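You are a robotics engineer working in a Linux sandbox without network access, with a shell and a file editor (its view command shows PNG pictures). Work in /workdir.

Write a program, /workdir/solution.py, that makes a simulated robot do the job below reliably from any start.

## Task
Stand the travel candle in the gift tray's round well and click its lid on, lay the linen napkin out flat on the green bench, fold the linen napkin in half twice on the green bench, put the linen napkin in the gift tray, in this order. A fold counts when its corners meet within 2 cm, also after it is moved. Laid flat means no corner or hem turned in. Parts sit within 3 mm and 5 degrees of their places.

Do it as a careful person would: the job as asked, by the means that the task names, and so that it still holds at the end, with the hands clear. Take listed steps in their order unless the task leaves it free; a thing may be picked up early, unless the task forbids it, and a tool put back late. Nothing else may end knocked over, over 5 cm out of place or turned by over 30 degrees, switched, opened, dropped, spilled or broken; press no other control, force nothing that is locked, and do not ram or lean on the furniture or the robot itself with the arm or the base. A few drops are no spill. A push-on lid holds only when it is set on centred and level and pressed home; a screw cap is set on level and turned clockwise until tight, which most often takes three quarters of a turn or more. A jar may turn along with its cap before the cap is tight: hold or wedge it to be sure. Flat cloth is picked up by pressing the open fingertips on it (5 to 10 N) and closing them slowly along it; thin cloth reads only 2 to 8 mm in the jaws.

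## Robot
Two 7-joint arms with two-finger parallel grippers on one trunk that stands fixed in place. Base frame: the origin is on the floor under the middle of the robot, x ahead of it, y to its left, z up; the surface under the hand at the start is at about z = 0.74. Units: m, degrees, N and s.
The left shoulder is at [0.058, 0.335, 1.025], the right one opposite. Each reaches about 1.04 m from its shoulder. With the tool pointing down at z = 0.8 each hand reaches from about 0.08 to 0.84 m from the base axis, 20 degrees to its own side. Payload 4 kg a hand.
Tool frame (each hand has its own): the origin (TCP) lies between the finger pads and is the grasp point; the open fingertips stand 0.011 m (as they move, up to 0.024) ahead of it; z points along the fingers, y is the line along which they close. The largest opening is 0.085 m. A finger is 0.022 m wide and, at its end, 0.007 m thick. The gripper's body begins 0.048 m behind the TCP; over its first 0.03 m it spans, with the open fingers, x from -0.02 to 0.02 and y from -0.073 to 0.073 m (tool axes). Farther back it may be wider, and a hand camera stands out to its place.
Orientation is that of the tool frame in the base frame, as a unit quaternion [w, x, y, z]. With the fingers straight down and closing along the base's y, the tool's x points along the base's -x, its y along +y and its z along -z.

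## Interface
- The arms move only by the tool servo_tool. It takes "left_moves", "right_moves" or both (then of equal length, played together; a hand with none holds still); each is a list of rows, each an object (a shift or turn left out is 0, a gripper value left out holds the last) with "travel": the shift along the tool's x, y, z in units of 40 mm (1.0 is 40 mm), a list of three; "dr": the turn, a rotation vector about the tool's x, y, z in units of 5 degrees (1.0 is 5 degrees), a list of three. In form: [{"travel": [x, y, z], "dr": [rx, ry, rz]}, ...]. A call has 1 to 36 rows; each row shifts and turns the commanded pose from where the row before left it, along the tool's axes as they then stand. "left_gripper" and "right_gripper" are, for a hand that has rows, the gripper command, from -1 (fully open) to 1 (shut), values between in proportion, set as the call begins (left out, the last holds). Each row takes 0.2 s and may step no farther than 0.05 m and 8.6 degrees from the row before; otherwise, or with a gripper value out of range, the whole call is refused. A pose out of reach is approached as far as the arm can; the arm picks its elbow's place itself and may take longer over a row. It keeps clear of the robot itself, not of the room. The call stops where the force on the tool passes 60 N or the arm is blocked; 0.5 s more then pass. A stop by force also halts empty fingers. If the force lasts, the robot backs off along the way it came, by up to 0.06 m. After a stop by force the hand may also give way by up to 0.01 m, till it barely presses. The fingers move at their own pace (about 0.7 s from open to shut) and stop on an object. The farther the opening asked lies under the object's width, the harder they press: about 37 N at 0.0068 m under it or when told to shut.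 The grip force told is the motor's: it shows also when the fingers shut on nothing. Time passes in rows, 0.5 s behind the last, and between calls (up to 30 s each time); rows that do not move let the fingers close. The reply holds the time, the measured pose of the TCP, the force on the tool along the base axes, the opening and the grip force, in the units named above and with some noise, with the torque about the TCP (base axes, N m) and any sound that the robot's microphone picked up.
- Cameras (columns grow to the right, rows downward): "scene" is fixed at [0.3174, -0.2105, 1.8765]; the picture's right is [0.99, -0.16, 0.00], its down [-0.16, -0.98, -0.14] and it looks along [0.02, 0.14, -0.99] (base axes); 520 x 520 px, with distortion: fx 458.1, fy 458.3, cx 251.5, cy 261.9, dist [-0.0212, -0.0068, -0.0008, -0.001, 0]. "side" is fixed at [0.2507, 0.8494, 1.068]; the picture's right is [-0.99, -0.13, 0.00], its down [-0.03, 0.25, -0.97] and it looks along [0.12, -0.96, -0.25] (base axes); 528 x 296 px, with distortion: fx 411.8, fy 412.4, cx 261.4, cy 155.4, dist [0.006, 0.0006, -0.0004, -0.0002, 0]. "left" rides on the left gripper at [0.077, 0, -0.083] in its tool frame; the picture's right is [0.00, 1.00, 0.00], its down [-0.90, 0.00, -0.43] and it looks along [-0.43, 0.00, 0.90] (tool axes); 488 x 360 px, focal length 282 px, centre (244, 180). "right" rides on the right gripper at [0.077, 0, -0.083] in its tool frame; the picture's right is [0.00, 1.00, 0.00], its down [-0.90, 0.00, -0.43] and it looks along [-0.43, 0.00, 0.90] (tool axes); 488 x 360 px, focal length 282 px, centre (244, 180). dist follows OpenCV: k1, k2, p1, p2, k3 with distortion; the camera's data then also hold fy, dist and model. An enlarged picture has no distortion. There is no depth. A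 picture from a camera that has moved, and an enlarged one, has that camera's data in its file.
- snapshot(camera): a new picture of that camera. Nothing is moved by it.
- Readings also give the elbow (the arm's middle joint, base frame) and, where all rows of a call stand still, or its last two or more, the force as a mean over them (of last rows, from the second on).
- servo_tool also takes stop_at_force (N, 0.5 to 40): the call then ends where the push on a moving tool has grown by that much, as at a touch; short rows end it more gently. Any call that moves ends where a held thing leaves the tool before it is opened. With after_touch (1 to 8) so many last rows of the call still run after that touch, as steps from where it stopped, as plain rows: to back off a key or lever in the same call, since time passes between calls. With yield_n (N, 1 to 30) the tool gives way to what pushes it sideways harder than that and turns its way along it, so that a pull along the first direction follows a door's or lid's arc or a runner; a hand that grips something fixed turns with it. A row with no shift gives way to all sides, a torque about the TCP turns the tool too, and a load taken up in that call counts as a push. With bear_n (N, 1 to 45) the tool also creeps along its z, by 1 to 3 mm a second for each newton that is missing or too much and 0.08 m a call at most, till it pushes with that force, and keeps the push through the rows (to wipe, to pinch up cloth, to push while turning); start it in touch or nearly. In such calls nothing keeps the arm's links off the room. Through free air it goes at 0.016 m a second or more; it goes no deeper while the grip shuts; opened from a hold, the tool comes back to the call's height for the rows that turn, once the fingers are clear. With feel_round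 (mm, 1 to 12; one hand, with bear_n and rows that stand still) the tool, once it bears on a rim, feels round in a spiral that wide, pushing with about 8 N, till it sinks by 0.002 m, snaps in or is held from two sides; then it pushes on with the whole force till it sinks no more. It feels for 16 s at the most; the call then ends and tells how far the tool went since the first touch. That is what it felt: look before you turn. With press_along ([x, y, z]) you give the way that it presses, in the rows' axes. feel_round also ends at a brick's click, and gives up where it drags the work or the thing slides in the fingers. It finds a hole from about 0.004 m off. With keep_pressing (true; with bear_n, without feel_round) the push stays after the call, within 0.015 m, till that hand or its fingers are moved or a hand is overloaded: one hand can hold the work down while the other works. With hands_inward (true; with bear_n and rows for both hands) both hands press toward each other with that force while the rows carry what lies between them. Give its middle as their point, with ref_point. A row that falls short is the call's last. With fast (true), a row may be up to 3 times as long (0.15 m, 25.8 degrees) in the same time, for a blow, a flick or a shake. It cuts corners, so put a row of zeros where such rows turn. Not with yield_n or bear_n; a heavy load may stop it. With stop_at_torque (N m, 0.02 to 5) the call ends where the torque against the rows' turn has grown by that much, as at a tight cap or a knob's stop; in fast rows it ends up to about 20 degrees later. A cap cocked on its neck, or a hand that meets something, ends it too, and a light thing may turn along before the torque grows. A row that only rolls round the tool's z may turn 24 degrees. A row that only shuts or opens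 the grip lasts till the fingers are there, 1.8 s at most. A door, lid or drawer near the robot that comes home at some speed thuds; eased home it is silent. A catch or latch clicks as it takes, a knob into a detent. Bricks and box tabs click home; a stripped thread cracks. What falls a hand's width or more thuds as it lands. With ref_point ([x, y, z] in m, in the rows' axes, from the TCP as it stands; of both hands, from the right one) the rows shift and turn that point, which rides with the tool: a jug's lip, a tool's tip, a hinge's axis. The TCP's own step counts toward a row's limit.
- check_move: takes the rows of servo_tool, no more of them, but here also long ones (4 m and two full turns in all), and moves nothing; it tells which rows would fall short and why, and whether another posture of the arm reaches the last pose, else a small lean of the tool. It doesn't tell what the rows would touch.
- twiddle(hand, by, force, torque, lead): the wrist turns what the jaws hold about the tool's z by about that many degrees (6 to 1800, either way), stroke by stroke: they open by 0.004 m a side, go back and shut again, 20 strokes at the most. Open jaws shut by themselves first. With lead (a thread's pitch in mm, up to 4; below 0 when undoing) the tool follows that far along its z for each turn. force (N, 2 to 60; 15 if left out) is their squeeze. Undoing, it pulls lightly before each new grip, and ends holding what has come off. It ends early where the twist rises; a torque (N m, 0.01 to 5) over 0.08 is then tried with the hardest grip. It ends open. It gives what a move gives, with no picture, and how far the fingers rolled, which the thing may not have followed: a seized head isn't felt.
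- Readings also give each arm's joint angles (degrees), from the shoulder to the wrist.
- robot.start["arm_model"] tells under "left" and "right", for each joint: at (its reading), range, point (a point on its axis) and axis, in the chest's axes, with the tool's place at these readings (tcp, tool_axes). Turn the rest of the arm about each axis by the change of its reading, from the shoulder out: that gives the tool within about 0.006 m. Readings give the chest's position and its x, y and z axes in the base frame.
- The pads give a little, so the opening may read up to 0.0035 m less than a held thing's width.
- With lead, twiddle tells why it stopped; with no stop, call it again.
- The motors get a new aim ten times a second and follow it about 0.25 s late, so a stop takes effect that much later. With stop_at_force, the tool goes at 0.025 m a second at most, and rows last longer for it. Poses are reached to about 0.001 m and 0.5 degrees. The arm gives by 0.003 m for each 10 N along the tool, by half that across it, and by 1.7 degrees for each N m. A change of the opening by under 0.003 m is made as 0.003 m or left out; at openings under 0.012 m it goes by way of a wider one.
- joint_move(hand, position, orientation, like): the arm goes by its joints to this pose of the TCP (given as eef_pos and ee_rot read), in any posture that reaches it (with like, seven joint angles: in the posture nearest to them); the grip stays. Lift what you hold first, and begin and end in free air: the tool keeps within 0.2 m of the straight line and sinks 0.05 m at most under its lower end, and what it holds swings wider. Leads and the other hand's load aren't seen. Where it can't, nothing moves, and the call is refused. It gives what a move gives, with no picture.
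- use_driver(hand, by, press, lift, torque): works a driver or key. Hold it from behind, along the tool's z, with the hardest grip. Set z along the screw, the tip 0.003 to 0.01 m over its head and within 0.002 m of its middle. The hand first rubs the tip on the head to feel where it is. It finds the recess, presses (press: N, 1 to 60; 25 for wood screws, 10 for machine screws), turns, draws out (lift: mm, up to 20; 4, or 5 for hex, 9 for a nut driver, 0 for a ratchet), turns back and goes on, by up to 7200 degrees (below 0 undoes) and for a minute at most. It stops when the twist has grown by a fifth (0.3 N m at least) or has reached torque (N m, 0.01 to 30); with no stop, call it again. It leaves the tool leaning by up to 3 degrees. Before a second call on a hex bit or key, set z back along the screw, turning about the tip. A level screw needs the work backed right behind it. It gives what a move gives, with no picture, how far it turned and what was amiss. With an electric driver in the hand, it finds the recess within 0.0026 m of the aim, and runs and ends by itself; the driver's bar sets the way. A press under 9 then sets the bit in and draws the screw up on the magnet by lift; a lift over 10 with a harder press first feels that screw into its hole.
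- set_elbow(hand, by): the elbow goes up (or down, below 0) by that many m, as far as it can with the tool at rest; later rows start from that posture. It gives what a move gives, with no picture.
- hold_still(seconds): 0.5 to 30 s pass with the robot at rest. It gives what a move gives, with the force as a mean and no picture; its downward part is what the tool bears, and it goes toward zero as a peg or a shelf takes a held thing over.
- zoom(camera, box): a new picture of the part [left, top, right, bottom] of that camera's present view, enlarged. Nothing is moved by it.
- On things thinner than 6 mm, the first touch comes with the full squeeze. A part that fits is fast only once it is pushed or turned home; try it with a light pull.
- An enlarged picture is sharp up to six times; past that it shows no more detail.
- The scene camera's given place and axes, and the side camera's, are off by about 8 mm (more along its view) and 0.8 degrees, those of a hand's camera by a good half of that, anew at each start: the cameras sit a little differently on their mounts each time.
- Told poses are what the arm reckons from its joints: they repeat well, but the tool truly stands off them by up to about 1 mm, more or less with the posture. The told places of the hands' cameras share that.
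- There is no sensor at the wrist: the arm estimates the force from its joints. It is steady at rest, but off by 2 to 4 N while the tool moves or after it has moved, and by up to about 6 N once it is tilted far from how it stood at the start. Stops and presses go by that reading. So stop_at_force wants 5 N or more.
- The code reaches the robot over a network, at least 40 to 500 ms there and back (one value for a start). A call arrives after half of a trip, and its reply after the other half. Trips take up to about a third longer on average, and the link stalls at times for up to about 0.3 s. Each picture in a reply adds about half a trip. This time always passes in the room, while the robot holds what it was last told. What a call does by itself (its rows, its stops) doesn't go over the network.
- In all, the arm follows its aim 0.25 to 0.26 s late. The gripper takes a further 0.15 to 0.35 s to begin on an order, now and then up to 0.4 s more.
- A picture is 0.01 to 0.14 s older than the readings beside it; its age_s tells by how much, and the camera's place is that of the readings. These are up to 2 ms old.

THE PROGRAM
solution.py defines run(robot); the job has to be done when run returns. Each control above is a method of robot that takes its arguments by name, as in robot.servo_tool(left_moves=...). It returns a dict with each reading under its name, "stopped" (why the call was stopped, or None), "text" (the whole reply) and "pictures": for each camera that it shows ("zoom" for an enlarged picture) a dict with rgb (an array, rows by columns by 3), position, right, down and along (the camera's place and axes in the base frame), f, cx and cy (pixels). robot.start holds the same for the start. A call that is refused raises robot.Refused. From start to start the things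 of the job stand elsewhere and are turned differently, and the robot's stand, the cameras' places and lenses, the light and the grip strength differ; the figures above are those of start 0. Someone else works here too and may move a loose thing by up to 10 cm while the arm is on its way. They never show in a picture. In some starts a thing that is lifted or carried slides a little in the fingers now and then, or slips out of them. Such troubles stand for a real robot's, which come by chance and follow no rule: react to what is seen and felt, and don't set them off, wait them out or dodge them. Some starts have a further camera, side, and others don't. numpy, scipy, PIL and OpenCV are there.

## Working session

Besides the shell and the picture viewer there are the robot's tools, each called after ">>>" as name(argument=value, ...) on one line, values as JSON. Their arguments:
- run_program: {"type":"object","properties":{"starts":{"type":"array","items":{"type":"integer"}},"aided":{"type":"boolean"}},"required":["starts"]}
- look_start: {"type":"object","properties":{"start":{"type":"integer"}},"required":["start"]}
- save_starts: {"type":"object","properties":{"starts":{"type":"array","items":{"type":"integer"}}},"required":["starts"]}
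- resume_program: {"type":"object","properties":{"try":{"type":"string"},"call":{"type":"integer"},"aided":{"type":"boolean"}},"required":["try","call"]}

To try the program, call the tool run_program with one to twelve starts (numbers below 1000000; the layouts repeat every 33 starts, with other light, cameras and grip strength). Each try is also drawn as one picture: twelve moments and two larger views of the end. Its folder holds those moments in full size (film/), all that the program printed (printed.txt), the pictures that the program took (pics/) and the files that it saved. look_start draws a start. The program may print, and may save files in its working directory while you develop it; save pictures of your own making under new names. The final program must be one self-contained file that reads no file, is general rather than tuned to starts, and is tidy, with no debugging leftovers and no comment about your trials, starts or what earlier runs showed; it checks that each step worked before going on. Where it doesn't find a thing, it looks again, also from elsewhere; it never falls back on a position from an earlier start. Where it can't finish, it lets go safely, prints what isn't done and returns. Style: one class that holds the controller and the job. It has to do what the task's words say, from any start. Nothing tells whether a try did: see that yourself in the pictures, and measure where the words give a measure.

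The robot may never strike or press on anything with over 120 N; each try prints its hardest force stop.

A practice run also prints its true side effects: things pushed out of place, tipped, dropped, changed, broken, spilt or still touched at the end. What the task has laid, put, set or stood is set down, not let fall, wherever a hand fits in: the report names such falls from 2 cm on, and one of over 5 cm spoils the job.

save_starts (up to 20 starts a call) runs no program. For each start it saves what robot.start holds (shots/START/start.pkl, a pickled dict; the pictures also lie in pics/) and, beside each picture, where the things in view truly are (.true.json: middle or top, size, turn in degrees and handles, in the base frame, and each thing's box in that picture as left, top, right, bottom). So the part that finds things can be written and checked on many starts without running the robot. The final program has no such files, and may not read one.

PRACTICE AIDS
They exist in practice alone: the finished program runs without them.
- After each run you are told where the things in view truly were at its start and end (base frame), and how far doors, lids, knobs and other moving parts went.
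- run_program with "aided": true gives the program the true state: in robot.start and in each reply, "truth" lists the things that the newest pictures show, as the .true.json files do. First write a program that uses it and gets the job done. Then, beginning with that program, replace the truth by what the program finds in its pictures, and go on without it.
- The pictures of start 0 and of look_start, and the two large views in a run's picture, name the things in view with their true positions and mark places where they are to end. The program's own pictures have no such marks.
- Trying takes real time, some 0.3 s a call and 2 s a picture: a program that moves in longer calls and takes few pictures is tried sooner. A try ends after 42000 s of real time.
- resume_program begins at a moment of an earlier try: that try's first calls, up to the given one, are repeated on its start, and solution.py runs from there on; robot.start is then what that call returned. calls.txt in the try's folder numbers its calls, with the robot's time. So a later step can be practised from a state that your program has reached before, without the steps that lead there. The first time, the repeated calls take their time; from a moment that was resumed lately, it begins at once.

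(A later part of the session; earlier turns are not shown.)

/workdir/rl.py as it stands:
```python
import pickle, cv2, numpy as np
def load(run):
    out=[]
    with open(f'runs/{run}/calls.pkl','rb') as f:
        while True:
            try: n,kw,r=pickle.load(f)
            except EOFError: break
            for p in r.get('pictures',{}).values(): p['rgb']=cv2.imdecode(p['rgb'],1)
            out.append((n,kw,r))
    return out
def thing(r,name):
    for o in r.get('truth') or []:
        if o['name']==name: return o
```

```bash
cd /workdir && cat src/d_job.py && cat src/dev.py
```

```text
# ---------------------------------------------------------------------- controller and job

class GiftPacker:
    """Moves the two arms and does the job step by step; a step that can't be done raises RuntimeError."""

    def __init__(self, robot):
        self.robot, self.now = robot, robot.start
        self.mat = dict.fromkeys(HANDS)
        self.mount = dict.fromkeys(HANDS, np.zeros(6))
        self.front = self.well = self.tray = self.tray_axis = self.napkin = None
        self.laid, self.weights, self.held = 0, (2, 5), []
        self.clicked = False

    # ------------------------------------------------------------------------------ moving

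    def at(self, hand):
        """The hand's measured pose."""
        position, (w, x, y, z) = self.now[hand + '_eef_pos'], self.now[hand + '_ee_rot']
        tool = Rotation.from_quat([x, y, z, w]).as_matrix()
        lean = unit(tool[:2, 2]) * math.degrees(math.atan2(length(tool[:2, 2]), -tool[2, 2]))
        yaw = -heading((axes(pose(position, 0, 0, lean)).T @ tool)[:2, 0])
        wound = heading(position - SHOULDER[hand]) + SIDE[hand] * (180 - self.now[hand + '_joint angles'][6])
        return pose(position, position[2], wound + wrap(yaw - wound), lean)

    def width(self, hand):
        return self.now[hand + '_width']

    def is_at(self, hand, p):
        miss = self.at(hand) - p
        return length(miss[:3]) < 0.004 and abs(wrap(miss[3])) + length(miss[4:]) < 4

    def move(self, paths, step=0.048, turn=8.3, width=None, rows=1, **options):
        """Takes the hands together through their waypoints, and tells what stopped them, if anything."""
        ways = [np.vstack([self.at(hand), path]) for hand, path in paths.items()]
        ways = np.array([np.pad(w, ((0, max(map(len, ways)) - len(w)), (0, 0)), 'edge') for w in ways])
        legs = np.diff(ways, axis=1)
        need = np.maximum(np.linalg.norm(legs[..., :3], axis=2) / step,
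                          (np.abs(legs[..., 3]) + np.linalg.norm(legs[..., 4:], axis=2)) / turn).max(0)
        knots = np.append(0, np.cumsum(need + 1e-6))
        count, moves = max(rows, math.ceil(knots[-1] - 1e-3)), {}
        for hand, way in zip(paths, ways):
            way = np.column_stack([np.interp(np.linspace(0, knots[-1], count + 1), knots, c) for c in way.T])
            moves[hand] = [{'travel': (axes(a).T @ (b - a)[:3] / 0.04).tolist(),
                            'dr': (Rotation.from_matrix(axes(a).T @ axes(b)).as_rotvec(degrees=True) / 5).tolist()}
                           for a, b in zip(way, way[1:])]
            if width is not None:
                options[hand + '_gripper'] = float(np.clip(1 - 2 * width / WIDEST, -1, 1))
        for k in range(0, count, 36):
            self.now = self.robot.servo_tool(**{h + '_moves': m[k:k + 36] for h, m in moves.items()}, **options)
            self.clicked |= 'snap' in self.now['text'] or 'click' in self.now['text']
            if self.now['stopped']:
                return self.now['stopped']
        return None

    def hold(self, hands, rows=1, **options):
        return self.move({hand: self.at(hand) for hand in hands}, rows=rows, **options)

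    def try_go(self, targets, width=None):
        """Takes empty hands to their poses, a long way through free air; tells whether they got there."""
        far = [h for h, p in targets.items() if length((p - self.at(h))[:2]) > 0.07 or abs((p - self.at(h))[3]) > 30]
        low = [h for h in far if self.at(h)[2] < FREE_AIR - 0.01]
        if low:
            self.move({hand: lifted(hand, self.at(hand)) for hand in low})
        for hand in far:
            p = lifted(hand, targets[hand])
            x, y, z, w = Rotation.from_matrix(axes(p)).as_quat()
            with contextlib.suppress(self.robot.Refused):
                self.now = self.robot.joint_move(hand=hand, position=p[:3].tolist(), orientation=[w, x, y, z],
                                                 like=elbow_up(hand, p))
        if not all(self.is_at(h, p) and (width is None or abs(self.width(h) - width) < 0.003) for h, p in targets.items()):
            self.move({h: [lifted(h, p) if h in far else p, p] for h, p in targets.items()}, width=width)
        return all(self.is_at(hand, p) for hand, p in targets.items())

    def go(self, targets, width=None):
        if not (self.try_go(targets, width) or self.try_go(targets, width)):
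            raise RuntimeError(f'the {" or ".join(targets)} hand does not get where it should')

    # ----------------------------------------------------------------------------- looking

    def look(self, hand):
        picture = self.robot.snapshot(camera=hand)['pictures'][hand]
        view = remount(make_view(picture, hand, self.mat[hand]), self.mount[hand])
        self.mat[hand] = view['mat']
        return view

    def calibrate(self):
        """Finds the bench's front edge and how the cameras sit on the hands, from views of the mat."""
        self.go({hand: pose((0.36, SIDE[hand] * 0.22), 1.1, SIDE[hand] * 10) for hand in reversed(HANDS)}, WIDEST)
        views = [self.look(hand) for hand in HANDS]
        x = min(find_front(views) + 0.2, 0.58)
        for yaw, z in ((190, 0.92), (100, 0.92), (10, 0.9), (10, 1.0)):
            self.go({hand: pose((x, SIDE[hand] * 0.23), z, SIDE[hand] * yaw) for hand in HANDS}, WIDEST)
            views += [self.look(hand) for hand in HANDS]
        self.mount = mount_errors(views)
        self.front = find_front([remount(view, self.mount[view['hand']]) for view in views])

    def survey(self, finder):
        """Looks over the bench from one place after another till finder, given a view, finds something."""
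        for ahead, aside, z in ((0.05, 0.25, 1.1), (0.0, 0.4, 1.05), (0.15, 0.15, 1.05), (0.2, 0.35, 1.0)):
            self.go({h: reaching(h, (max(self.front + ahead, 0.3), SIDE[h] * min(aside, 0.3 + 0.1 * SIDE[h])), z, SIDE[h] * 15)
                     for h in HANDS}, WIDEST)
            for hand in HANDS:
                found = finder(self.look(hand))
                if found is not None:
                    return found
        return None

    def inspect(self, hand, kind, guess, yaw):
        """Looks closely at a round thing from just above, and gives the middle of its top or None."""
        target = reaching(hand, guess[:2] + 0.05 * toward(yaw), max(guess[2] + 0.07, 0.845), yaw)
        self.go({hand: target}, 0.076)
        return spot_round(self.look(hand), kind, guess, 0.014)

    def locate_tray(self):
        """Finds the tray's well and compartment."""
        middle = self.tray
        for z in (1.1, 1.12, 1.15, 1.08):
            if middle is None:
                middle = self.survey(lambda view: find_tray(view)[0] if view['hand'] == 'right' else None)
            if middle is None:
                break
            self.go({'right': reaching('right', middle + [0, 0.015], z, -90)})
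            view = self.look('right')
            middle, axis = find_tray(view)
            if axis is None:
                continue
            if self.tray_axis is None:
                self.tray_axis = max(axis, -axis, key=lambda way: fit_round(
                    view, 'well', np.append(middle + WELL_OFFSET * way, TRAY_TOP), 0.012)[1])
            self.tray_axis = axis * np.sign(self.tray_axis @ axis)
            self.tray, self.well = middle, middle + WELL_OFFSET * self.tray_axis
            return
        raise RuntimeError('the gift tray is not found')

    # ---------------------------------------------------------------------- candle and lid

    def room_map(self, view):
        """Points of the bench and how far each lies from the nearest thing on it that the view shows."""
        points = grid((self.front, -0.7), (self.front + 0.6, 0.75), 2 * CELL, BENCH + 0.01)
        return points[..., :2], depth(~shrink(bench_map([view], points)[1], 1)) * 2 * CELL

    def roomy_yaw(self, hand, top, view):
        """The yaw at which the open fingers have most room beside a part."""
        points, room = self.room_map(view)

        def cost(turn):
            fingers = [top[:2] + reach * toward(SIDE[hand] * turn + 90) for reach in (-0.06, 0.06)]
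            free = min(0.02, *(room.flat[np.linalg.norm(points - f, axis=2).argmin()] for f in fingers))
            uneven = abs(axes(reaching(hand, top, BENCH + 0.025, SIDE[hand] * turn))[2, 1])
            return turn / 8000 + uneven / 2 - free

        return SIDE[hand] * min(range(20, 171, 15), key=cost)

    def relay_spot(self, view):
        """A bare place near the bench's front that both hands reach."""
        points, room = self.room_map(view)
        far = np.max([np.linalg.norm(points - SHOULDER[hand][:2], axis=2) for hand in HANDS], 0)
        inside = np.minimum(points[..., 0] - self.front, points[..., 1] - self.well[1] - TRAY_SIZE[1] / 2)
        score = np.minimum(np.minimum(room, inside), 0.09) - 0.1 * far - (far > 0.65)
        return points.reshape(-1, 2)[score.argmax()]

    def route(self, start, end, view):
        """Points of a short way over the bench from start to end that keeps off what lies between."""
        points, room = self.room_map(view)
        room[np.linalg.norm(points - start, axis=2) < 0.05] = 1
        room[points[..., 1] < self.well[1] + TRAY_SIZE[1]] = 1

        def cost(way):
            cells = np.clip((way - points[0, 0]) / (2 * CELL), 0, np.array(room.shape) - 1).astype(int)
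            crowded = np.clip(0.05 - room[tuple(cells.T)], 0, None)
            return np.linalg.norm(np.diff(way, axis=0), axis=1) @ (1 + 200 * crowded[1:])

        low, high = np.minimum(start, end), np.maximum(start, end) + 0.02
        vias = [(start + end) / 2, *grid((self.front + 0.03, low[1]), high, 0.02, 0)[..., :2].reshape(-1, 2)]
        return min((np.vstack([np.linspace(start, via, 25), np.linspace(via, end, 25)]) for via in vias), key=cost)

    def holds(self, hand, kind):
        return abs(self.width(hand) - ROUND[kind]['width']) < 0.004 and self.now[hand + '_grasp_force'] > 5

    def let_go(self, hand):
        for _ in range(2):
            if self.width(hand) < 0.07:
                self.hold([hand], width=0.076)
        self.move({hand: lifted(hand, self.at(hand))})

    def pick(self, hand, kind, guess, yaw):
        """Grips the candle or lid by its sides, and gives the middle of its top in the tool's axes, or None."""
        shape = ROUND[kind]
        top = self.inspect(hand, kind, guess, yaw)
        if top is None:
            return None
        grip = reaching(hand, top, top[2] - shape['height'] + shape['tips'] + tip_ahead(shape['width']), yaw)
        self.move({hand: shifted(grip, z=top[2] + 0.035 - grip[2])})
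        self.move({hand: grip}, 0.005, stop_at_force=12)
        between = spot_round(self.look(hand), kind, top, 0.008)
        if self.is_at(hand, grip) and between is not None and length(between - top) < 0.005:
            self.hold([hand], width=shape['width'] - 0.008)
            if self.holds(hand, kind):
                return axes(grip).T @ (top - self.at(hand)[:3]) * [1, 0, 1]
        self.let_go(hand)
        return None

    def carry(self, hand, kind, held, way, yaw):
        """Carries the held part low along the way, and higher near the well; tells whether it got there."""
        here, lift = self.at(hand), held[2] + ROUND[kind]['height']
        feet = np.interp(np.linalg.norm(way - self.well, axis=1), [0.08, 0.14], [ROUND[kind]['over'], TRAY_TOP + 0.008])
        path = [pose(xy, foot + lift, turn, turned(here[4:], turn - here[3]))
                for xy, foot, turn in zip(way, feet, np.interp(range(len(way)), [10, 40], [here[3], yaw]))]
        self.move({hand: path}, 0.035)
        return self.holds(hand, kind) and self.is_at(hand, path[-1])

    def set_down(self, hand, kind, held, xy, floor, rim):
        """Lowers the held part onto the floor at xy; where it lands on a rim instead, feels round for the way in."""
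        p, tool = self.at(hand), axes(self.at(hand))
        seen = fit_round(self.look(hand), kind, p[:3] + tool @ held, 0.012, [tool[:, 2], np.zeros(3)])[0]
        slid = (seen - p[:3]) @ tool[:, 2] - held[2]
        foot = tool @ (held + [0, 0, slid if 0.0045 < abs(slid) < 0.011 else 0]) - [0, 0, ROUND[kind]['height']]
        down = pose(xy - foot[:2], floor - foot[2], p[3], p[4:])
        misses = grid_around((0, 0), 0.006, 0.0003, 0)[..., :2]
        belief = np.exp(-(misses ** 2).sum(-1) / (2 * 0.0015 ** 2))
        for _ in range(12):
            aim = shifted(down, misses.reshape(-1, 2)[blur(belief, 3).argmax()])
            over = shifted(aim, z=rim - floor + 0.006)
            self.move({hand: [pose(self.at(hand), max(over[2], self.at(hand)[2]), p[3], p[4:]),
                              pose(over, max(over[2], self.at(hand)[2]), p[3], p[4:]), over]}, 0.02, rows=2)
            self.move({hand: shifted(aim, z=-0.008)}, 0.002, stop_at_force=6)
            if not self.holds(hand, kind):
                return False
            if rim == floor or self.at(hand)[2] - down[2] < (rim - floor) / 2:
                return True
            belief[np.linalg.norm(misses - (self.at(hand) - down)[:2], axis=-1) < 0.0012] *= 0.1
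        return False

    def transfer(self, hand, kind, top, view, to_well):
        """Takes the candle or lid from where it is to the well, or to a place where the right hand gets it."""
        shape, yaw = ROUND[kind], SIDE[hand] * 70
        held = self.pick(hand, kind, top, self.roomy_yaw(hand, top, view))
        if held is None:
            return False
        if to_well and self.carry(hand, kind, held, self.route(top[:2], self.well + 0.06 * toward(yaw), view), yaw):
            self.move({hand: shifted(self.at(hand), z=max(0.0, 0.835 - self.at(hand)[2]))})
            seat = spot_round(self.look(hand), shape['seat'], np.append(self.well, shape['rim']), 0.012)
            if seat is not None:
                self.well = seat[:2]
                if self.set_down(hand, kind, held, self.well, shape['floor'], shape['rim']):
                    self.let_go(hand)
                    return True
        if self.holds(hand, kind):
            spot = self.relay_spot(view)
            self.carry(hand, kind, held, self.route(self.at(hand)[:2], spot, view), yaw)
            if self.holds(hand, kind):
                self.set_down(hand, kind, held, self.at(hand)[:2], BENCH, BENCH)
        self.let_go(hand)
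        return False

    def bring(self, kind):
        """Finds the candle or lid and sets it in its place at the well, by way of the left hand if need be."""
        def finder(view):
            top = find_round(view, kind)
            return None if top is None else (top, view)

        for _ in range(8):
            found = self.survey(finder)
            if found is None:
                break
            top, view = found
            if length((top - SHOULDER['right'])[:2]) > 0.66:
                self.transfer('left', kind, top, view, False)
                continue
            self.go({'left': pose((0.3, 0.5), 1.05, 40)})
            if not self.transfer('right', kind, top, view, True):
                self.locate_tray()
                continue
            top = self.inspect('right', kind, np.append(self.well, ROUND[kind]['floor'] + ROUND[kind]['height']), -70)
            note(kind, 'at', top, 'well', self.well)
            if top is not None and length(top[:2] - self.well) < 0.005:
                self.well = top[:2] if kind == 'candle' else self.well
                return
            if top is not None:
                self.transfer('right', kind, top, view, False)
        raise RuntimeError(f'the {kind} does not get to its place')

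    def stand_candle(self):
        self.bring('candle')

    def close_candle(self):
        self.clicked = False
        self.bring('lid')
        seated = pose(self.well, ROUND['lid']['floor'] + ROUND['lid']['height'] + tip_ahead(0), -70)
        self.go({'right': shifted(seated, z=0.025)}, 0)
        self.hold(['right'], width=0)
        for deeper in (0.0, 0.0015, 0.003):
            self.move({'right': shifted(seated, z=-0.005)}, 0.003, stop_at_force=8)
            self.hold(['right'], 8, bear_n=45)
            if deeper and not self.clicked:
                self.move({'right': shifted(self.at('right'), z=-deeper)}, rows=3)
            home = self.clicked or deeper == 0.003 and self.at('right')[2] < seated[2]
            self.move({'right': shifted(seated, z=0.03)})
            if home:
                return
        raise RuntimeError('the lid does not click on')



# ---------------------------------------------------------------- development wrapper
import pickle as _pickle, time as _time, traceback as _tb, builtins as _bi


class _Logged:
    def __init__(self, robot):
        self._r, self.start, self.Refused, self.n = robot, robot.start, robot.Refused, 0
        self.log = open('log.txt', 'w', buffering=1)
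        self.dump = open('calls.pkl', 'wb')
        self.truth = robot.start.get('truth')
        self._save('start', {}, robot.start)

    def _save(self, name, kw, r):
        r = dict(r)
        r['pictures'] = {c: dict(p, rgb=cv2.imencode('.png', p['rgb'])[1]) for c, p in r.get('pictures', {}).items()}
        _pickle.dump((name, kw, r), self.dump); self.dump.flush()

    def __getattr__(self, name):
        def call(**kw):
            t = _time.time()
            r = getattr(self._r, name)(**kw)
            self.n += 1
            self._save(name, kw, r)
            if r.get('truth') and r.get('pictures'): self.truth = r['truth']
            args = {k: (len(v) if k.endswith('moves') else np.round(v, 3).tolist() if not isinstance(v, (str, bool)) else v) for k, v in kw.items()}
            s = f'#{self.n} {name} {args} real {_time.time() - t:.0f}'
            if 'time_s' in r:
                s += f" t={r['time_s']}"
                for h in ('left', 'right'):
                    if h + '_moves' in kw or kw.get('hand') == h:
                        s += f" | {h[0]} {r[h + '_eef_pos']} F{r[h + '_wrist_force']} w{r[h + '_width']} g{r[h + '_grasp_force']}"
                extra = [l for l in r['text'].split('\n') if not l.startswith(('time_s', 'left_', 'right_', 'chest', 'left joints', 'right joints'))]
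                if extra: s += ' || ' + ' / '.join(extra)
            elif name == 'check_move':
                s += ' ' + r['text']
            elif r.get('truth'):
                for o in r['truth']:
                    if o['name'] == 'linen napkin': s += f" nap {o['own_corners']} open {o['lies_open']} top {o['top_z']}"
                    elif o['name'].startswith('travel') and getattr(self, 'parts', True): s += f" {o['name'][-3:]} {o['centre']} tilt {o['tilt']}"
            self.log.write(s + '\n')
            return r
        return call

    def thing(self, name):
        for o in self.truth or []:
            if o['name'] == name: return o


_LOG = []


def note(*a):
    s = ' '.join(str(np.round(x, 4).tolist()) if isinstance(x, (np.ndarray, np.floating, float)) else str(x) for x in a)
    if _LOG: _LOG[0].write('    ' + s + '\n')
    else: _bi.print('    ' + s)


_run = run


def run(robot):
    r = _Logged(robot)
    _LOG[:] = [r.log]
    try:
        _run(r)
    except Exception:
        note(_tb.format_exc())
        print(_tb.format_exc()[-400:])
```

```bash
cd /workdir && cat src/b_see.py; cat sm2.sh lg.sh; cat pk.py; cat h.py
```

```text
# ------------------------------------------------------------------------ pictures and masks

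def blur(image, sigma):
    return cv2.GaussianBlur(np.asarray(image, np.float32), (0, 0), sigma)


def disc(radius):
    return cv2.getStructuringElement(cv2.MORPH_ELLIPSE, (2 * int(radius) + 1,) * 2)


def shrink(mask, radius):
    return cv2.erode(mask.astype(np.uint8), disc(radius)) > 0


def grow(mask, radius):
    return cv2.dilate(mask.astype(np.uint8), disc(radius)) > 0


def depth(mask):
    """How many cells deep each cell lies in the mask."""
    return cv2.distanceTransform(mask.astype(np.uint8), cv2.DIST_L2, 5)


def blobs(mask):
    """The mask's connected parts, the largest first."""
    _, labels, stats, _ = cv2.connectedComponentsWithStats(mask.astype(np.uint8))
    return [labels == k + 1 for k in np.argsort(-stats[1:, cv2.CC_STAT_AREA])[:12]]


def make_view(picture, hand, mat=None):
    """A hand camera's picture with its geometry, and its colours relative to the bench's green mat."""
    told = np.array([picture['right'], picture['down'], picture['along']], float)
    view = {'hand': hand, 'told': (np.array(picture['position'], float), told), 'f': picture['f'],
            'centre': np.array([picture['cx'], picture['cy']]) - 0.5}
    soft = np.log(blur(picture['rgb'], 0.8) + 4)
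    v, u = (np.indices(soft.shape[:2]) - view['centre'][::-1, None, None]) / view['f']
    view['clear'] = (v < 0.10) | (np.abs(u) < 0.25)
    if mat is None:
        green = (soft[..., 0] < soft[..., 1] - 0.1) & (soft[..., 2] < soft[..., 1] + 0.1) & (soft[..., 1] > 3.5)
        mat = np.median(soft[green & view['clear']], 0)
    log = soft - mat
    view.update(mat=mat, log=log, warm=log[..., 0] - log[..., 1], blue=log[..., 2] - log[..., 1])
    return remount(view, np.zeros(6))


def remount(view, error):
    """The view with its camera shifted and turned by error, in the camera's own axes."""
    at, told = view['told']
    return dict(view, at=at + error[:3] @ told, axes=Rotation.from_rotvec(error[3:]).as_matrix() @ told)


def project(view, points):
    """Pixel coordinates of base-frame points."""
    d = (np.asarray(points, float) - view['at']) @ view['axes'].T
    return d[..., :2] / np.maximum(d[..., 2:], 1e-6) * view['f'] + view['centre']


def rays(view, pixels):
    """Base-frame directions through pixels."""
    d = (np.asarray(pixels, float) - view['centre']) / view['f']
    return np.concatenate([d, np.ones_like(d[..., :1])], -1) @ view['axes']


def on_plane(view, pixels, z):
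    d = rays(view, pixels)
    return view['at'] + d * ((z - view['at'][2]) / d[..., 2:])


def sample(view, image, points):
    """The image's values at base-frame points, zero outside it."""
    uv = np.clip(project(view, points), -9, 9999).astype(np.float32)
    count = uv[..., 0].size
    rows = np.resize(uv.reshape(-1, 2), (-(-count // 512) * 512, 2)).reshape(-1, 512, 2)
    values = cv2.remap(np.asarray(image, np.float32), rows, None, cv2.INTER_LINEAR)
    return values.reshape(-1, *image.shape[2:])[:count].reshape(uv.shape[:-1] + image.shape[2:])


# ------------------------------------------------------------------------ camera calibration

def mat_texture(view, points):
    """The mat's mottling seen from above, and where the view shows it."""
    bare = view['clear'] & (np.abs(view['warm']) < 0.22) & (np.abs(view['blue']) < 0.2) & (view['log'][..., 1] > -0.6)
    bare &= rays(view, np.indices(bare.shape)[::-1].transpose(1, 2, 0))[..., 2] < -0.55
    seen = shrink(grow(sample(view, bare, points) > 0.5, 3), 8)
    grey = sample(view, view['log'].mean(2), points) * seen
    band = blur(grey, 1.0) / (blur(seen, 1.0) + 1e-3) - blur(grey, 5) / (blur(seen, 5) + 1e-3)
    return (np.clip(band, -0.06, 0.06) * seen).astype(np.float32), seen


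def mat_matches(views, points, reach, half=20):
    """Pixel pairs that show the same patch of the mat in two views."""
    maps = [mat_texture(v, points) for v in views]
    cell, wide, found = points[1, 0, 0] - points[0, 0, 0], half + reach, []
    for a, b in itertools.combinations(range(len(views)), 2):
        both = cv2.blur((maps[a][1] & maps[b][1]).astype(np.float32), (2 * half + 1,) * 2)
        here, there = [], []
        for i, j in itertools.product(*(range(wide, n - wide, half) for n in both.shape)):
            if both[i, j] < 0.85:
                continue
            area = maps[b][0][i - wide:i + wide + 1, j - wide:j + wide + 1]
            patch = maps[a][0][i - half:i + half + 1, j - half:j + half + 1]
            score = cv2.matchTemplate(area, patch, cv2.TM_CCOEFF_NORMED)
            p, q = np.unravel_index(score.argmax(), score.shape)
            if score[p, q] > 0.5 and 0 < min(p, q) and max(p, q) < 2 * reach:
                low, high = score[[p - 1, p], [q, q - 1]], score[[p + 1, p], [q, q + 1]]
                shift = np.array([p, q]) - reach + (low - high) / (2 * (low + high) - 4 * score[p, q] - 1e-9)
                here.append(points[i, j])
                there.append(points[i, j] + np.append(shift * cell, 0))
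        if here:
            found.append((a, b, project(views[a], here), project(views[b], there)))
    return found


def mount_errors(views):
    """How each hand's camera sits off its told place, from overlapping views of the mat."""
    spots = np.array([v['at'][:2] for v in views])
    points = grid(spots.min(0) - 0.25, spots.max(0) + 0.25, 0.0015, BENCH)
    spread, errors = np.tile([0.004] * 3 + [0.008] * 3, 2), np.zeros(12)

    def mounted(e):
        return [remount(v, (e * spread).reshape(2, 6)[HANDS.index(v['hand'])]) for v in views]

    def misfit(e, matches):
        m = mounted(e)
        gaps = [on_plane(m[a], p, BENCH) - on_plane(m[b], q, BENCH) for a, b, p, q in matches]
        return np.concatenate([g[:, :2].ravel() / 0.0006 for g in gaps] + [e])

    for reach in (14, 4):
        matches = mat_matches(mounted(errors), points, reach)
        for scale in (8, 1):
            errors = least_squares(misfit, errors, args=(matches,), loss='cauchy', f_scale=scale).x
    return dict(zip(HANDS, (errors * spread).reshape(2, 6)))


# ------------------------------------------------------------ finding tray, candle and lid

def bench_map(views, points):
    """Which of the points are bare mat in some view, and which lie on the bench but are covered in all."""
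    bare, seen = np.zeros((2,) + points.shape[:2], bool)
    for view in views:
        green = (view['warm'] < 0.2) & (np.abs(view['blue']) < 0.22) & (view['log'][..., 1] > -1.1)
        shown, green = np.moveaxis(sample(view, np.dstack([view['clear'], green]), points), -1, 0)
        seen |= shown > 0.99
        bare |= (shown > 0.99) & (green > 0.5)
    bare = shrink(grow(bare, 2), 2)
    bench = np.zeros(bare.shape, np.uint8)
    wide = [m for m in blobs(shrink(bare, 4)) if m.sum() > 2000]
    if wide:
        cv2.fillConvexPoly(bench, cv2.convexHull(cv2.findNonZero(np.any(wide, 0).astype(np.uint8))), 1)
    bench = grow(bench, 4)
    return bare & bench, seen & ~bare & bench


def find_front(views):
    """How far ahead the green mat begins."""
    points = grid((0.1, -0.3), (1.0, 0.3), CELL, BENCH)
    light = np.any([sample(v, v['log'][..., 1] > -0.6, points) > 0.5 for v in views], 0)
    bare = (bench_map(views, points)[0] & light).mean(1) > 0.3
    if not bare.any():
        raise RuntimeError('the green bench is not in view')
    return points[bare.argmax(), 0, 0]


def outline_score(view, kind, centres, gap):
    """How well the edge of a round thing shows, were the middle of its top at each of the centres."""
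    shape = ROUND[kind]
    out = np.array([np.append(toward(a), 0) for a in np.arange(0, 360, 7.5)])
    far = (out * (centres.reshape(-1, 3).mean(0) + shape['radius'] * out - view['at'])).sum(1) > 0
    edge = shape['radius'] * out - np.outer(far, [0, 0, shape['far_drop']])
    image = np.dstack([view['blue'] if kind == 'candle' else view['log'], np.ones(view['blue'].shape)])
    inner, outer = (sample(view, image, centres[..., None, :] + edge + s * gap * out) for s in (-1, 1))
    step = (inner - outer)[..., :-1]
    step = {'candle': step[..., 0], 'well': -step.mean(-1), 'lid': np.linalg.norm(step, axis=-1)}[kind]
    return (np.tanh(step / shape['contrast']) * (inner[..., -1] * outer[..., -1] > 0.99)).mean(-1)


def fit_round(view, kind, guess, reach, ways=((1, 0, 0), (0, 1, 0))):
    """The middle of a round thing's top, sought along two ways from the guess, and how well it shows."""
    centre = np.array(guess, float)
    for span, cell, gap in ((reach, 0.001, 0.0016), (0.0016, 0.0002, 0.0008)):
        centres = centre + grid_around((0, 0), span, cell, 0)[..., :2] @ np.asarray(ways, float)
        score = outline_score(view, kind, centres, gap)
        centre = centres[np.unravel_index(score.argmax(), score.shape)]
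    return centre, float(outline_score(view, kind, centre, 0.0016))


def has_colour(view, kind):
    """The pixels that have the pink of the wax or the gold, or glare, of the lid."""
    if kind == 'candle':
        return (view['warm'] > 0.42) & (view['blue'] > 0.16)
    light = view['log'][..., 1]
    return (view['warm'] > 0.22) & (view['blue'] < np.interp(light, [0.5, 0.8], [-0.2, -0.1])) | (light > 0.8)


def spot_round(view, kind, guess, reach):
    """The middle of the top of the candle, lid or well near the guess, or None."""
    top, score = fit_round(view, kind, guess, reach)
    top[:2] -= ROUND[kind]['bias'] * unit((top - view['at'])[:2])
    if kind == 'well':
        return top if score > 0.3 else None
    patch = grid_around((0, 0), 0.03, 0.001, 0)
    radius, colour = np.linalg.norm(patch, axis=-1), sample(view, has_colour(view, kind), top + patch)
    alone = kind == 'lid' or colour[radius > 0.027].mean() < 0.12
    return top if score > 0.3 and colour[radius < 0.017].mean() > 0.85 and alone else None


def find_round(view, kind):
    """The middle of the top of the candle or the lid where it stands on the bench, or None."""
    points = grid_around(view['at'], 0.5, CELL, BENCH + ROUND[kind]['height'])
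    deep = depth(bench_map([view], points)[1] & (sample(view, has_colour(view, kind), points) > 0.5)) * CELL
    peaks = (deep > 0.014) & (deep < 0.034) & (deep >= cv2.dilate(deep, disc(15)))
    tops = [spot_round(view, kind, points[blob].mean(0), 0.008) for blob in blobs(grow(peaks, 2))]
    return max((t for t in tops if t is not None), key=lambda t: outline_score(view, kind, t, 0.0016), default=None)


def find_tray(view):
    """The middle of the wood that shows on the bench and, if that is the whole tray, its long axis."""
    points = grid_around(view['at'], 0.6, CELL, TRAY_TOP)
    covered = bench_map([view], points)[1]
    wood = sample(view, (view['warm'] > 0.25) & (view['blue'] < -0.06), points) > 0.5
    for blob in blobs(shrink(covered, 5)):
        if (blob & wood).sum() > max(0.6 * blob.sum(), 0.004 / CELL ** 2):
            box = cv2.minAreaRect((points[grow(blob, 5)][:, :2] * 1000).astype(np.float32))
            corners = cv2.boxPoints(box).astype(float) / 1000
            short, long = sorted(np.diff(corners[:3], axis=0), key=length)
            whole = np.abs([length(long), length(short)] - TRAY_SIZE).max() < 0.025
            return corners.mean(0), unit(long) if whole else None
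    return None, None


#!/bin/bash
for r in "$@"; do ./sm.sh $r | sed -e 's/ a0\.[0-9]*//; s/IRON [a-z]* /I/g; s/W [0-9./ ]* W /W /; s/half /H/g; s/LOOSE [0-9] FOLDS/L&/; s/LLOOSE/L/; s/ FOLDS / F/' | cut -c1-${C:-135}; done
#!/bin/bash
# lg.sh run from to : compact log
sed -e 's/ nap \[\[.*top [0-9.]*//' -e 's/servo_tool //' -e "s/'//g" -e 's/_moves//g' -e 's/the force on the tool changed by as much as was asked.*/FORCE/' /workdir/runs/$1/log.txt | awk -v a=${2:-0} -v b=${3:-9999} '/^#/{n=substr($1,2)+0} n>=a && n<=b' | cut -c1-${4:-210}
import sys
from cv import *
from st import groups
# pk.py cols w run:from:to  -- all hand snapshots between two call numbers
items=[]
for a in sys.argv[3:]:
    run,lo,hi=a.split(':')[:3]; C=load(run); G=groups(run,C); see={k for g in G for k in g}
    for k in range(int(lo),min(int(hi)+1,len(C))):
        if C[k][0]=='snapshot' and C[k][1]['camera'] in HANDS:
            if k in see:
                g=[g for g in G if g[0]==k]
                if g: t,im=draw(run,C,g[0],marks=lambda *a:''); items.append((t,cv2.copyMakeBorder(cv2.resize(im,(360,360)),0,0,64,64,0)))
                continue
            h=C[k][1]['camera']; b=C[k][2]
            im=pic(C,k)['rgb']; im=np.clip(im*(230/np.percentile(im,99.5)),0,255).astype(np.uint8)
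            items.append((f"{run.split('start')[1]}#{k} {h[0]}",im))
sheet(items,int(sys.argv[1]),int(sys.argv[2]))
import sys; sys.path.insert(0,'/workdir')
from cv import *
from st import groups
from fake import G,Fake,load
J=G['GiftPacker']
def outl(run,i): return pickle.load(open(f'ds/{run}.pkl','rb'))[i]['napkin']
def rect(c,a,b,t=0):
    pts=grid_around(c,.3,.0015,0); d=pts[...,:2]-c; o=trace((abs(d@toward(t))<a/2)&(abs(d@toward(t+90))<b/2),pts); return {'outline':o,'red':np.zeros(len(o),bool),'whole':True}
FRONT=float(sys.argv[1]); TY=float(sys.argv[2]); X=max(FRONT+.205,.525); Y=max(TY+.336,0)
def cal(s): s.front=FRONT; s.well=np.array([FRONT+.08,TY]); s.tray=s.well+[.111,0]; s.tray_axis=np.array([-1.,0])
J.calibrate=cal
for n in ('locate_tray','stand_candle','close_candle'): setattr(J,n,lambda s:None)
J.see_napkin=lambda s:seq.pop(0); J.look=lambda s,h:True; J.report=lambda *a:None
G['find_newcomer']=lambda *a:rect((FRONT+.224,TY),.17,.17)['outline']
o=Fake.servo_tool
def st_(s,**k):
    r=o(s,**k)
    for h in HANDS: r[h+'_width']=max(r[h+'_width'],0.004)
    ps={h:job_at(r,h) for h in HANDS}
    if V: print({a.replace('_moves','').replace('_gripper','G'):(len(b) if 'moves' in a else round(b,2)) for a,b in k.items()},*[np.round(ps[h],3) for h in HANDS if h+'_moves' in k],'gap %.3f'%gap(*[arm_balls(h,ps[h]) for h in HANDS]))
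    return r
def job_at(r,h):
    j=J.__new__(J); j.now=r; return j.at(h)
Fake.servo_tool=st_
st=load('008_start2')[0][2]
for x,V in ((0.4353,int(sys.argv[3])==1),(0.5181,int(sys.argv[3])==0)):
    st=dict(st,left_eef_pos=[x,.2,1.0],right_eef_pos=[.45,-.2,1.0]); print('=====',x)
    seq=([outl('008_start28',0),outl('012_start27',2)] if not V else [])+[outl('013_start5',7),outl('013_start5',7),outl('013_start5',7),rect((X,Y),.336,.336),rect((FRONT+.122,max(Y,.02)),.168,.336,3),rect((FRONT+.122,max(Y,.02)),.17,.17,3)]
    if V: seq=seq[3:]
    try: G['_run'](Fake(st))
    except IndexError: print('end')
```

```bash
cd /workdir && cat an13.py | head -50; python an13.py 017 | cut -c1-200 | head -50
```

```text
import re,glob,sys,numpy as np,ast
for f in sorted(sum([glob.glob(f'runs/{a}*/log.txt') for a in sys.argv[1:]],[])):
    last=None
    for l in open(f):
        m=re.search(r'nap (\[\[.*?\]\]) open',l)
        if m: last=np.array(ast.literal_eval(m[1])); n=l.split()[0]
        m=re.match(r'\s+(STATE|TRAY) \[(\d+), (\d+)\] (h\d+) \S+ (\S+) (top\d+)',l)
        if m and last is not None and int(m[2])<200 and (int(m[3])<200 and float(m[5])>.22 and int(m[4][1:])<30 or 320<int(m[3])<350 and int(m[4][1:])<25 and '-h' in sys.argv):
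            c=last-[*last[:,:2].mean(0),.74]
            if int(m[3])>300:
                o=np.lexsort((c[:,2],np.sign(c[:,1]))); c=c[o]; print(f[5:16],n,m[2],m[3],m[4],m[6],'top-bottom',np.round((c[1]-c[0])*1e3).astype(int),np.round((c[3]-c[2])*1e3).astype(int))
            else: print(f[5:16],n,m[1],m[2],m[3],m[4],m[6],*[np.round(v*1e3).astype(int) for v in c[np.argsort(c[:,2])]])
017_start38 #435 STATE 174 174 h12 top16 [10  2  2] [-6 -1  3] [0 2 3] [-5 -2  4]
017_start38 #463 TRAY 172 173 h8 top18 [ 2 -2  8] [ 1  0 10] [-2  2 11] [-2  0 12]
017_start39 #236 STATE 169 171 h9 top18 [-3  2  1] [ 6 -2  1] [-5 -4  3] [ 0  3 17]
017_start39 #264 TRAY 169 170 h17 top23 [-2 -2  6] [-5  2  9] [2 3 9] [ 5 -2 23]
017_start39 #477 TRAY 182 189 h29 top38 [-25  -6   6] [-31 -12  10] [28 -1 37] [26 19 38]
017_start42 #278 STATE 172 173 h8 top19 [-2  2  1] [7 2 1] [-5 -3  2] [-2  0  3]
017_start42 #306 TRAY 168 173 h9 top20 [2 2 6] [ 2 -4  6] [-3  2  7] [0 1 9]
017_start44 #187 STATE 170 171 h10 top20 [-2  2  1] [10 -5  1] [-2  3  2] [-7  0  3]
017_start44 #215 TRAY 173 173 h10 top25 [-1  0  6] [-3 -5  6] [2 0 7] [ 1  5 11]
```

```bash
cd /workdir && cat an15.py; python an15.py 2>&1 | cut -c1-200 | head -40; python -c "import mujoco" 
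```

```text
# fold 2: centring of the hem pinch against the lag of the lower corners
import re,glob,sys,numpy as np,ast
from rl import *
from scipy.spatial.transform import Rotation
for f in sorted(sum([glob.glob(f'runs/{a}*/log.txt') for a in sys.argv[1:]],[])):
    run=f.split('/')[1]; C=None; st=0
    for l in open(f):
        if l.startswith('#'): n=int(l.split()[0][1:])
        m=re.search(r'nap (\[\[.*?\]\]) open',l)
        if m: last=np.array(ast.literal_eval(m[1]))
        if 'FOLDS 1' in l: st=1; c0=last
        if st==1 and 'bear_n' in l:
            C=C or load(run); r=C[n][2]; q=r['right_ee_rot']; R=Rotation.from_quat(q[1:]+q[:1]).as_matrix(); w=r['right_width']
            tip=np.array(r['right_eef_pos'])+R[:,2]*np.interp(w,[0,.03,.05,.06,.085],[.0245,.0235,.0205,.0185,.011])
            tip=min(tip+.011*R[:,0],tip-.011*R[:,0],key=lambda p:p[2]); st=2; Ws=[]
        if st==2 and 'right_gripper' in l and 'bear_n' in l: r=C[n][2]; Ws.append('%.1f/%.0f'%(r['right_width']*1e3,r['right_grasp_force'])); end=np.array(r['right_eef_pos'])
        if st==2 and 'PEEK lifted' in l: st=3; continue
        if st==3 and m:
            o=np.lexsort((c0[:,2],np.sign(c0[:,1]-c0[:,1].mean()))); c=c0[o]; u=(c[2]+c[3]-c[0]-c[1])[:2]; u/=np.linalg.norm(u); v=np.array([u[1],-u[0]])
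            d=np.linalg.norm(last[o]-np.array(next(C[k][2]['right_eef_pos'] for k in range(n,0,-1) if 'right_eef_pos' in C[k][2])),axis=1)*1e3
            print(f[5:16],n,'w%.0f'%(w*1e3),'along',np.round((c[:,:2]-tip[:2])@u*1e3).astype(int),'in',np.round(-(c[:,:2]-tip[:2])@v*1e3).astype(int),'| reach',np.round(d).astype(int),*Ws); st=0
```

```bash
cd /workdir && python an15.py 017 018 019 2>&1 | cut -c1-190; python an13.py 018 019 | cut -c1-160; python -c "import mujoco" 2>&1 | tail -1
```

```text
017_start33 356 w46 along [-169 -163  166  170] in [ 0 -2 -2  0] | reach [183 173 180 171] 2.0/29
017_start35 341 w46 along [-171 -166  169  162] in [ 0 -1 -1  0] | reach [175 207 204 168] 2.5/11
017_start36 302 w47 along [-160 -176  158  170] in [ 13 -28  -5  -9] | reach [162 247 225 193] 1.9/7
017_start37 377 w47 along [-170 -168  170  163] in [2 2 3 2] | reach [205 174 175 209] 2.1/25
017_start38 194 w47 along [-171 -168  169  163] in [-1 -2 -3  0] | reach [174 236 228 172] 2.2/42
017_start38 420 w46 along [-171 -166  165  167] in [ 0 -1  3 -3] | reach [178 170 177 181] 5.9/6
017_start39 221 w46 along [-169 -172  169  157] in [ 0 -2 -1 -1] | reach [179 175 178 169] 4.3/5
017_start39 434 w47 along [-170 -167  165  150] in [ -4  -5   3 -12] | reach [204 174 173 194] 2.8/9
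017_start41 319 w46 along [-167 -152  167  169] in [  1 -10  -5  -4] | reach [241 169 227 175] 2.5/5
017_start42 263 w46 along [-171 -170  166  163] in [-2  0  0 -1] | reach [178 174 180 173] 3.6/35
017_start44 172 w46 along [-169 -167  167  169] in [1 3 2 2] | reach [179 169 170 174] 2.4/10
017_start46 188 w47 along [-170 -168  170  166] in [-1  2  1  0] | reach [175 210 233 178] 4.4/6
017_start46 390 w47 along [-167 -169  166  165] in [-1  0 -3  1] | reach [205 176 208 172] 4.8/4
019_start1/ 532 w81 along [-174 -168  169  163] in [-1  5  2  1] | reach [177 158 157 161] 60.0/3 40.8/1 19.2/1 3.2/25
019_start14 206 w81 along [-165 -171  171  167] in [0 1 0 1] | reach [166 158 175 155] 58.9/3 40.0/2 18.9/1 5.9/6
019_start14 457 w81 along [-167 -163  168  165] in [-1  0  0 -1] | reach [158 153 158 153] 59.7/2 38.3/2 19.2/2 4.3/23
019_start15 234 w82 along [-168 -169  170  167] in [1 1 2 1] | reach [162 160 185 149] 60.7/2 39.6/2 19.9/2 4.8/21
019_start15 475 w82 along [-170 -169  168  169] in [-1  0 -1  0] | reach [159 150 160 159] 61.2/2 39.6/2 19.9/1 4.3/13
019_start19 263 w81 along [-168 -168  169  170] in [-3  1 -2  1] | reach [186 159 160 159] 59.5/2 38.8/1 19.7/1 8.2/36
019_start19 480 w81 along [-168 -168  169  169] in [-4 -1 -2 -3] | reach [174 158 150 149] 59.5/2 39.1/1 19.7/1 3.1/12
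019_start2/ 568 w80 along [-167 -166  169  170] in [-2  1  0 -2] | reach [168 152 157 158] 60.0/2 39.3/1 20.0/2 2.7/30
019_start20 323 w82 along [-169 -169  168  161] in [ 1 -1  1 -2] | reach [161 154 160 151] 60.3/2 38.5/2 20.0/2 3.3/22
019_start20 542 w81 along [-166 -170  165  168] in [ 1 -1  2 -1] | reach [156 157 158 161] 58.1/2 40.0/1 18.9/1 4.4/23
019_start22 204 w80 along [-171 -167  165  168] in [-1  2 -1  2] | reach [189 172 160 156] 59.6/3 38.9/2 19.9/1 3.6/36
019_start22 413 w81 along [-171 -167  165  170] in [-4 -1 -4 -2] | reach [176 156 155 155] 58.5/2 40.9/1 19.3/1 3.1/36
019_start22 619 w81 along [-168 -165  170  160] in [ 1 -1 -1  1] | reach [148 167 169 151] 58.5/2 39.5/2 19.3/1 8.4/26
019_start25 345 w81 along [-172 -164  167  169] in [2 1 1 2] | reach [182 156 161 158] 60.8/4 40.4/3 19.6/2 13.7/24
019_start31 399 w81 along [-163 -172  164  170] in [ 0  0 -1  1] | reach [152 176 152 157] 59.2/3 40.0/2 18.8/1 2.8/36
019_start7/ 302 w81 along [-168 -169  167  165] in [ 0  1 -1  1] | reach [160 156 160 154] 60.4/3 39.5/2 18.6/1 4.9/12
019_start1/ #542 STATE 171 185 h17 top24 [ 5 -4  1] [4 1 2] [ 4 -2  4] [-14   7   5]
019_start14 #216 STATE 172 177 h12 top24 [12 -6  1] [1 3 1] [-12   3   1] [-2 -1  3]
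019_start14 #244 TRAY 170 175 h18 top34 [-1 -6  6] [2 2 6] [-1  6  6] [ 0 -1  8]
019_start15 #244 STATE 176 185 h27 top27 [-23  21   1] [ 12 -11   1] [ 7 -6  2] [ 4 -4  4]
019_start15 #485 STATE 170 170 h7 top22 [-7  0  1] [-5  3  1] [ 1 -1  1] [11 -2  1]
019_start15 #513 TRAY 167 167 h8 top24 [-1 -6  6] [1 3 8] [-1  2  8] [2 2 9]
019_start19 #273 STATE 170 190 h27 top30 [ 10 -11   1] [ 6 -5  1] [-20  23   1] [ 6 -7  3]
019_start19 #490 STATE 180 186 h23 top18 [-12   4   1] [  6 -17   2] [ 4  5 12] [ 0  9 12]
019_start2/ #578 STATE 168 185 h21 top29 [  4 -14   1] [-15   0   1] [-2 -9  2] [13 23  2]
019_start20 #333 STATE 171 173 h13 top23 [-3 -4  1] [3 1 1] [0 2 1] [ 1  0 15]
019_start20 #361 TRAY 164 172 h23 top37 [1 0 6] [ 0 -1  6] [-3  2  7] [ 2 -3 20]
019_start20 #552 STATE 171 172 h18 top21 [ 3 -2  1] [-6  2  1] [6 3 2] [-2 -3  2]
019_start20 #579 STATE 171 173 h16 top20 [ 2 -1  1] [-6  2  1] [5 3 2] [-1 -5  2]
019_start20 #605 STATE 172 177 h18 top22 [0 0 1] [-9  4  1] [3 5 2] [ 7 -8  4]
019_start22 #214 STATE 181 187 h20 top22 [-1  5  1] [-22  16   2] [11 -9  7] [ 11 -12  11]
019_start22 #423 STATE 174 181 h16 top24 [13 -4  1] [-14   6   1] [1 1 2] [ 1 -5  9]
019_start22 #451 TRAY 173 186 h21 top33 [-2 -9  6] [ 6 12  6] [4 7 6] [-7 -9 15]
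019_start22 #629 STATE 169 178 h29 top31 [-8  1  1] [12 -6  2] [-8  7  5] [ 4 -2  8]
019_start25 #393 TRAY 169 171 h22 top38 [-50  -1   6] [ 93 -26  12] [-16  30  12] [-26  -4  36]
019_start31 #409 STATE 175 185 h22 top18 [-19  17   1] [19 -1  1] [ 2 -6  3] [ -1 -10   4]
019_start7/ #312 STATE 163 171 h12 top28 [-1  1  1] [ 6 -1  1] [-5  2  2] [ 0 -1 12]
019_start7/ #340 TRAY 163 168 h13 top37 [-1  1  7] [1 6 8] [2 5 9] [ -3 -12  17]
```

```bash
cd /workdir && python an13.py 017 018 019 -h | grep top-bottom | awk '{$2="";print}' | cut -c1-100 | head -60
```

```text
017_start33  172 340 h7 top9 top-bottom [2 6 8] [-2 4 1]
017_start35  174 340 h9 top10 top-bottom [1 5 0] [-1 -7 0]
017_start36  186 348 h16 top17 top-bottom [ 41 -16 0] [ 4 12 8]
017_start37  173 340 h7 top9 top-bottom [0 2 4] [ 1 -7 0]
017_start38  174 339 h10 top12 top-bottom [1 3 0] [-3 -6 0]
017_start38  173 339 h20 top30 top-bottom [1 5 4] [6 2 0]
017_start39  173 339 h10 top14 top-bottom [ 2 -3 2] [ 0 -12 12]
017_start39  174 336 h9 top20 top-bottom [2 3 7] [ 14 -15 1]
017_start41  174 339 h7 top14 top-bottom [11 15 0] [-2 2 2]
017_start42  174 339 h9 top10 top-bottom [-2 1 1] [ 1 -3 1]
017_start44  172 336 h7 top10 top-bottom [-2 2 3] [0 2 3]
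017_start46  174 340 h7 top9 top-bottom [-3 2 0] [ 1 -4 1]
017_start46  173 338 h8 top10 top-bottom [-1 -2 1] [-4 -1 0]
018_start11  170 336 h20 top26 top-bottom [-24 -1 0] [0 2 4]
018_start11  172 339 h20 top29 top-bottom [-29 12 0] [ 13 -17 2]
018_start11  179 337 h14 top24 top-bottom [-21 6 0] [38 5 2]
018_start11  182 346 h23 top18 top-bottom [-18 13 0] [-34 -18 2]
018_start11  183 348 h23 top18 top-bottom [-29 15 0] [-34 -19 4]
018_start11  182 348 h23 top17 top-bottom [-24 15 0] [-34 -20 4]
018_start12  174 340 h8 top12 top-bottom [-5 3 3] [-1 3 3]
018_start2/  176 339 h9 top11 top-bottom [-1 -1 2] [-2 -3 5]
018_start5/  173 336 h9 top10 top-bottom [-1 -1 7] [-1 1 2]
018_start5/  165 335 h14 top17 top-bottom [ 2 -1 7] [-2 -1 1]
018_start5/  166 338 h11 top13 top-bottom [ 3 -5 7] [1 1 0]
018_start5/  166 334 h16 top19 top-bottom [4 5 7] [1 0 0]
018_start5/  171 341 h6 top12 top-bottom [ 2 12 11] [-4 6 1]
018_start6/  175 342 h10 top13 top-bottom [-3 6 1] [1 9 7]
018_start6/  171 346 h20 top18 top-bottom [ 2 -13 1] [17 14 8]
019_start1/  174 342 h8 top9 top-bottom [-6 6 3] [ 1 -6 0]
019_start14  174 342 h10 top17 top-bottom [-1 -6 1] [-1 -4 1]
019_start15  174 340 h7 top9 top-bottom [ 0 -1 1] [ 1 -3 1]
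019_start15  173 339 h21 top29 top-bottom [-1 1 0] [-1 1 1]
019_start19  174 340 h9 top9 top-bottom [-4 0 6] [-3 1 1]
019_start19  176 340 h10 top14 top-bottom [-3 0 2] [1 0 0]
019_start2/  174 338 h7 top10 top-bottom [-3 1 0] [2 1 0]
019_start20  174 337 h8 top13 top-bottom [2 0 7] [ 4 -7 12]
019_start20  174 337 h10 top17 top-bottom [ 2 -4 0] [3 3 0]
019_start22  174 341 h9 top10 top-bottom [-3 4 1] [-3 3 3]
019_start22  175 340 h10 top13 top-bottom [-3 4 1] [-2 5 5]
019_start22  173 340 h9 top12 top-bottom [2 3 0] [ -2 -10 8]
019_start25  171 341 h7 top10 top-bottom [1 8 8] [-1 2 1]
019_start31  173 340 h7 top16 top-bottom [ 0 -9 1] [-2 6 2]
019_start7/  172 338 h7 top10 top-bottom [-1 -1 0] [-2 -2 9]
```

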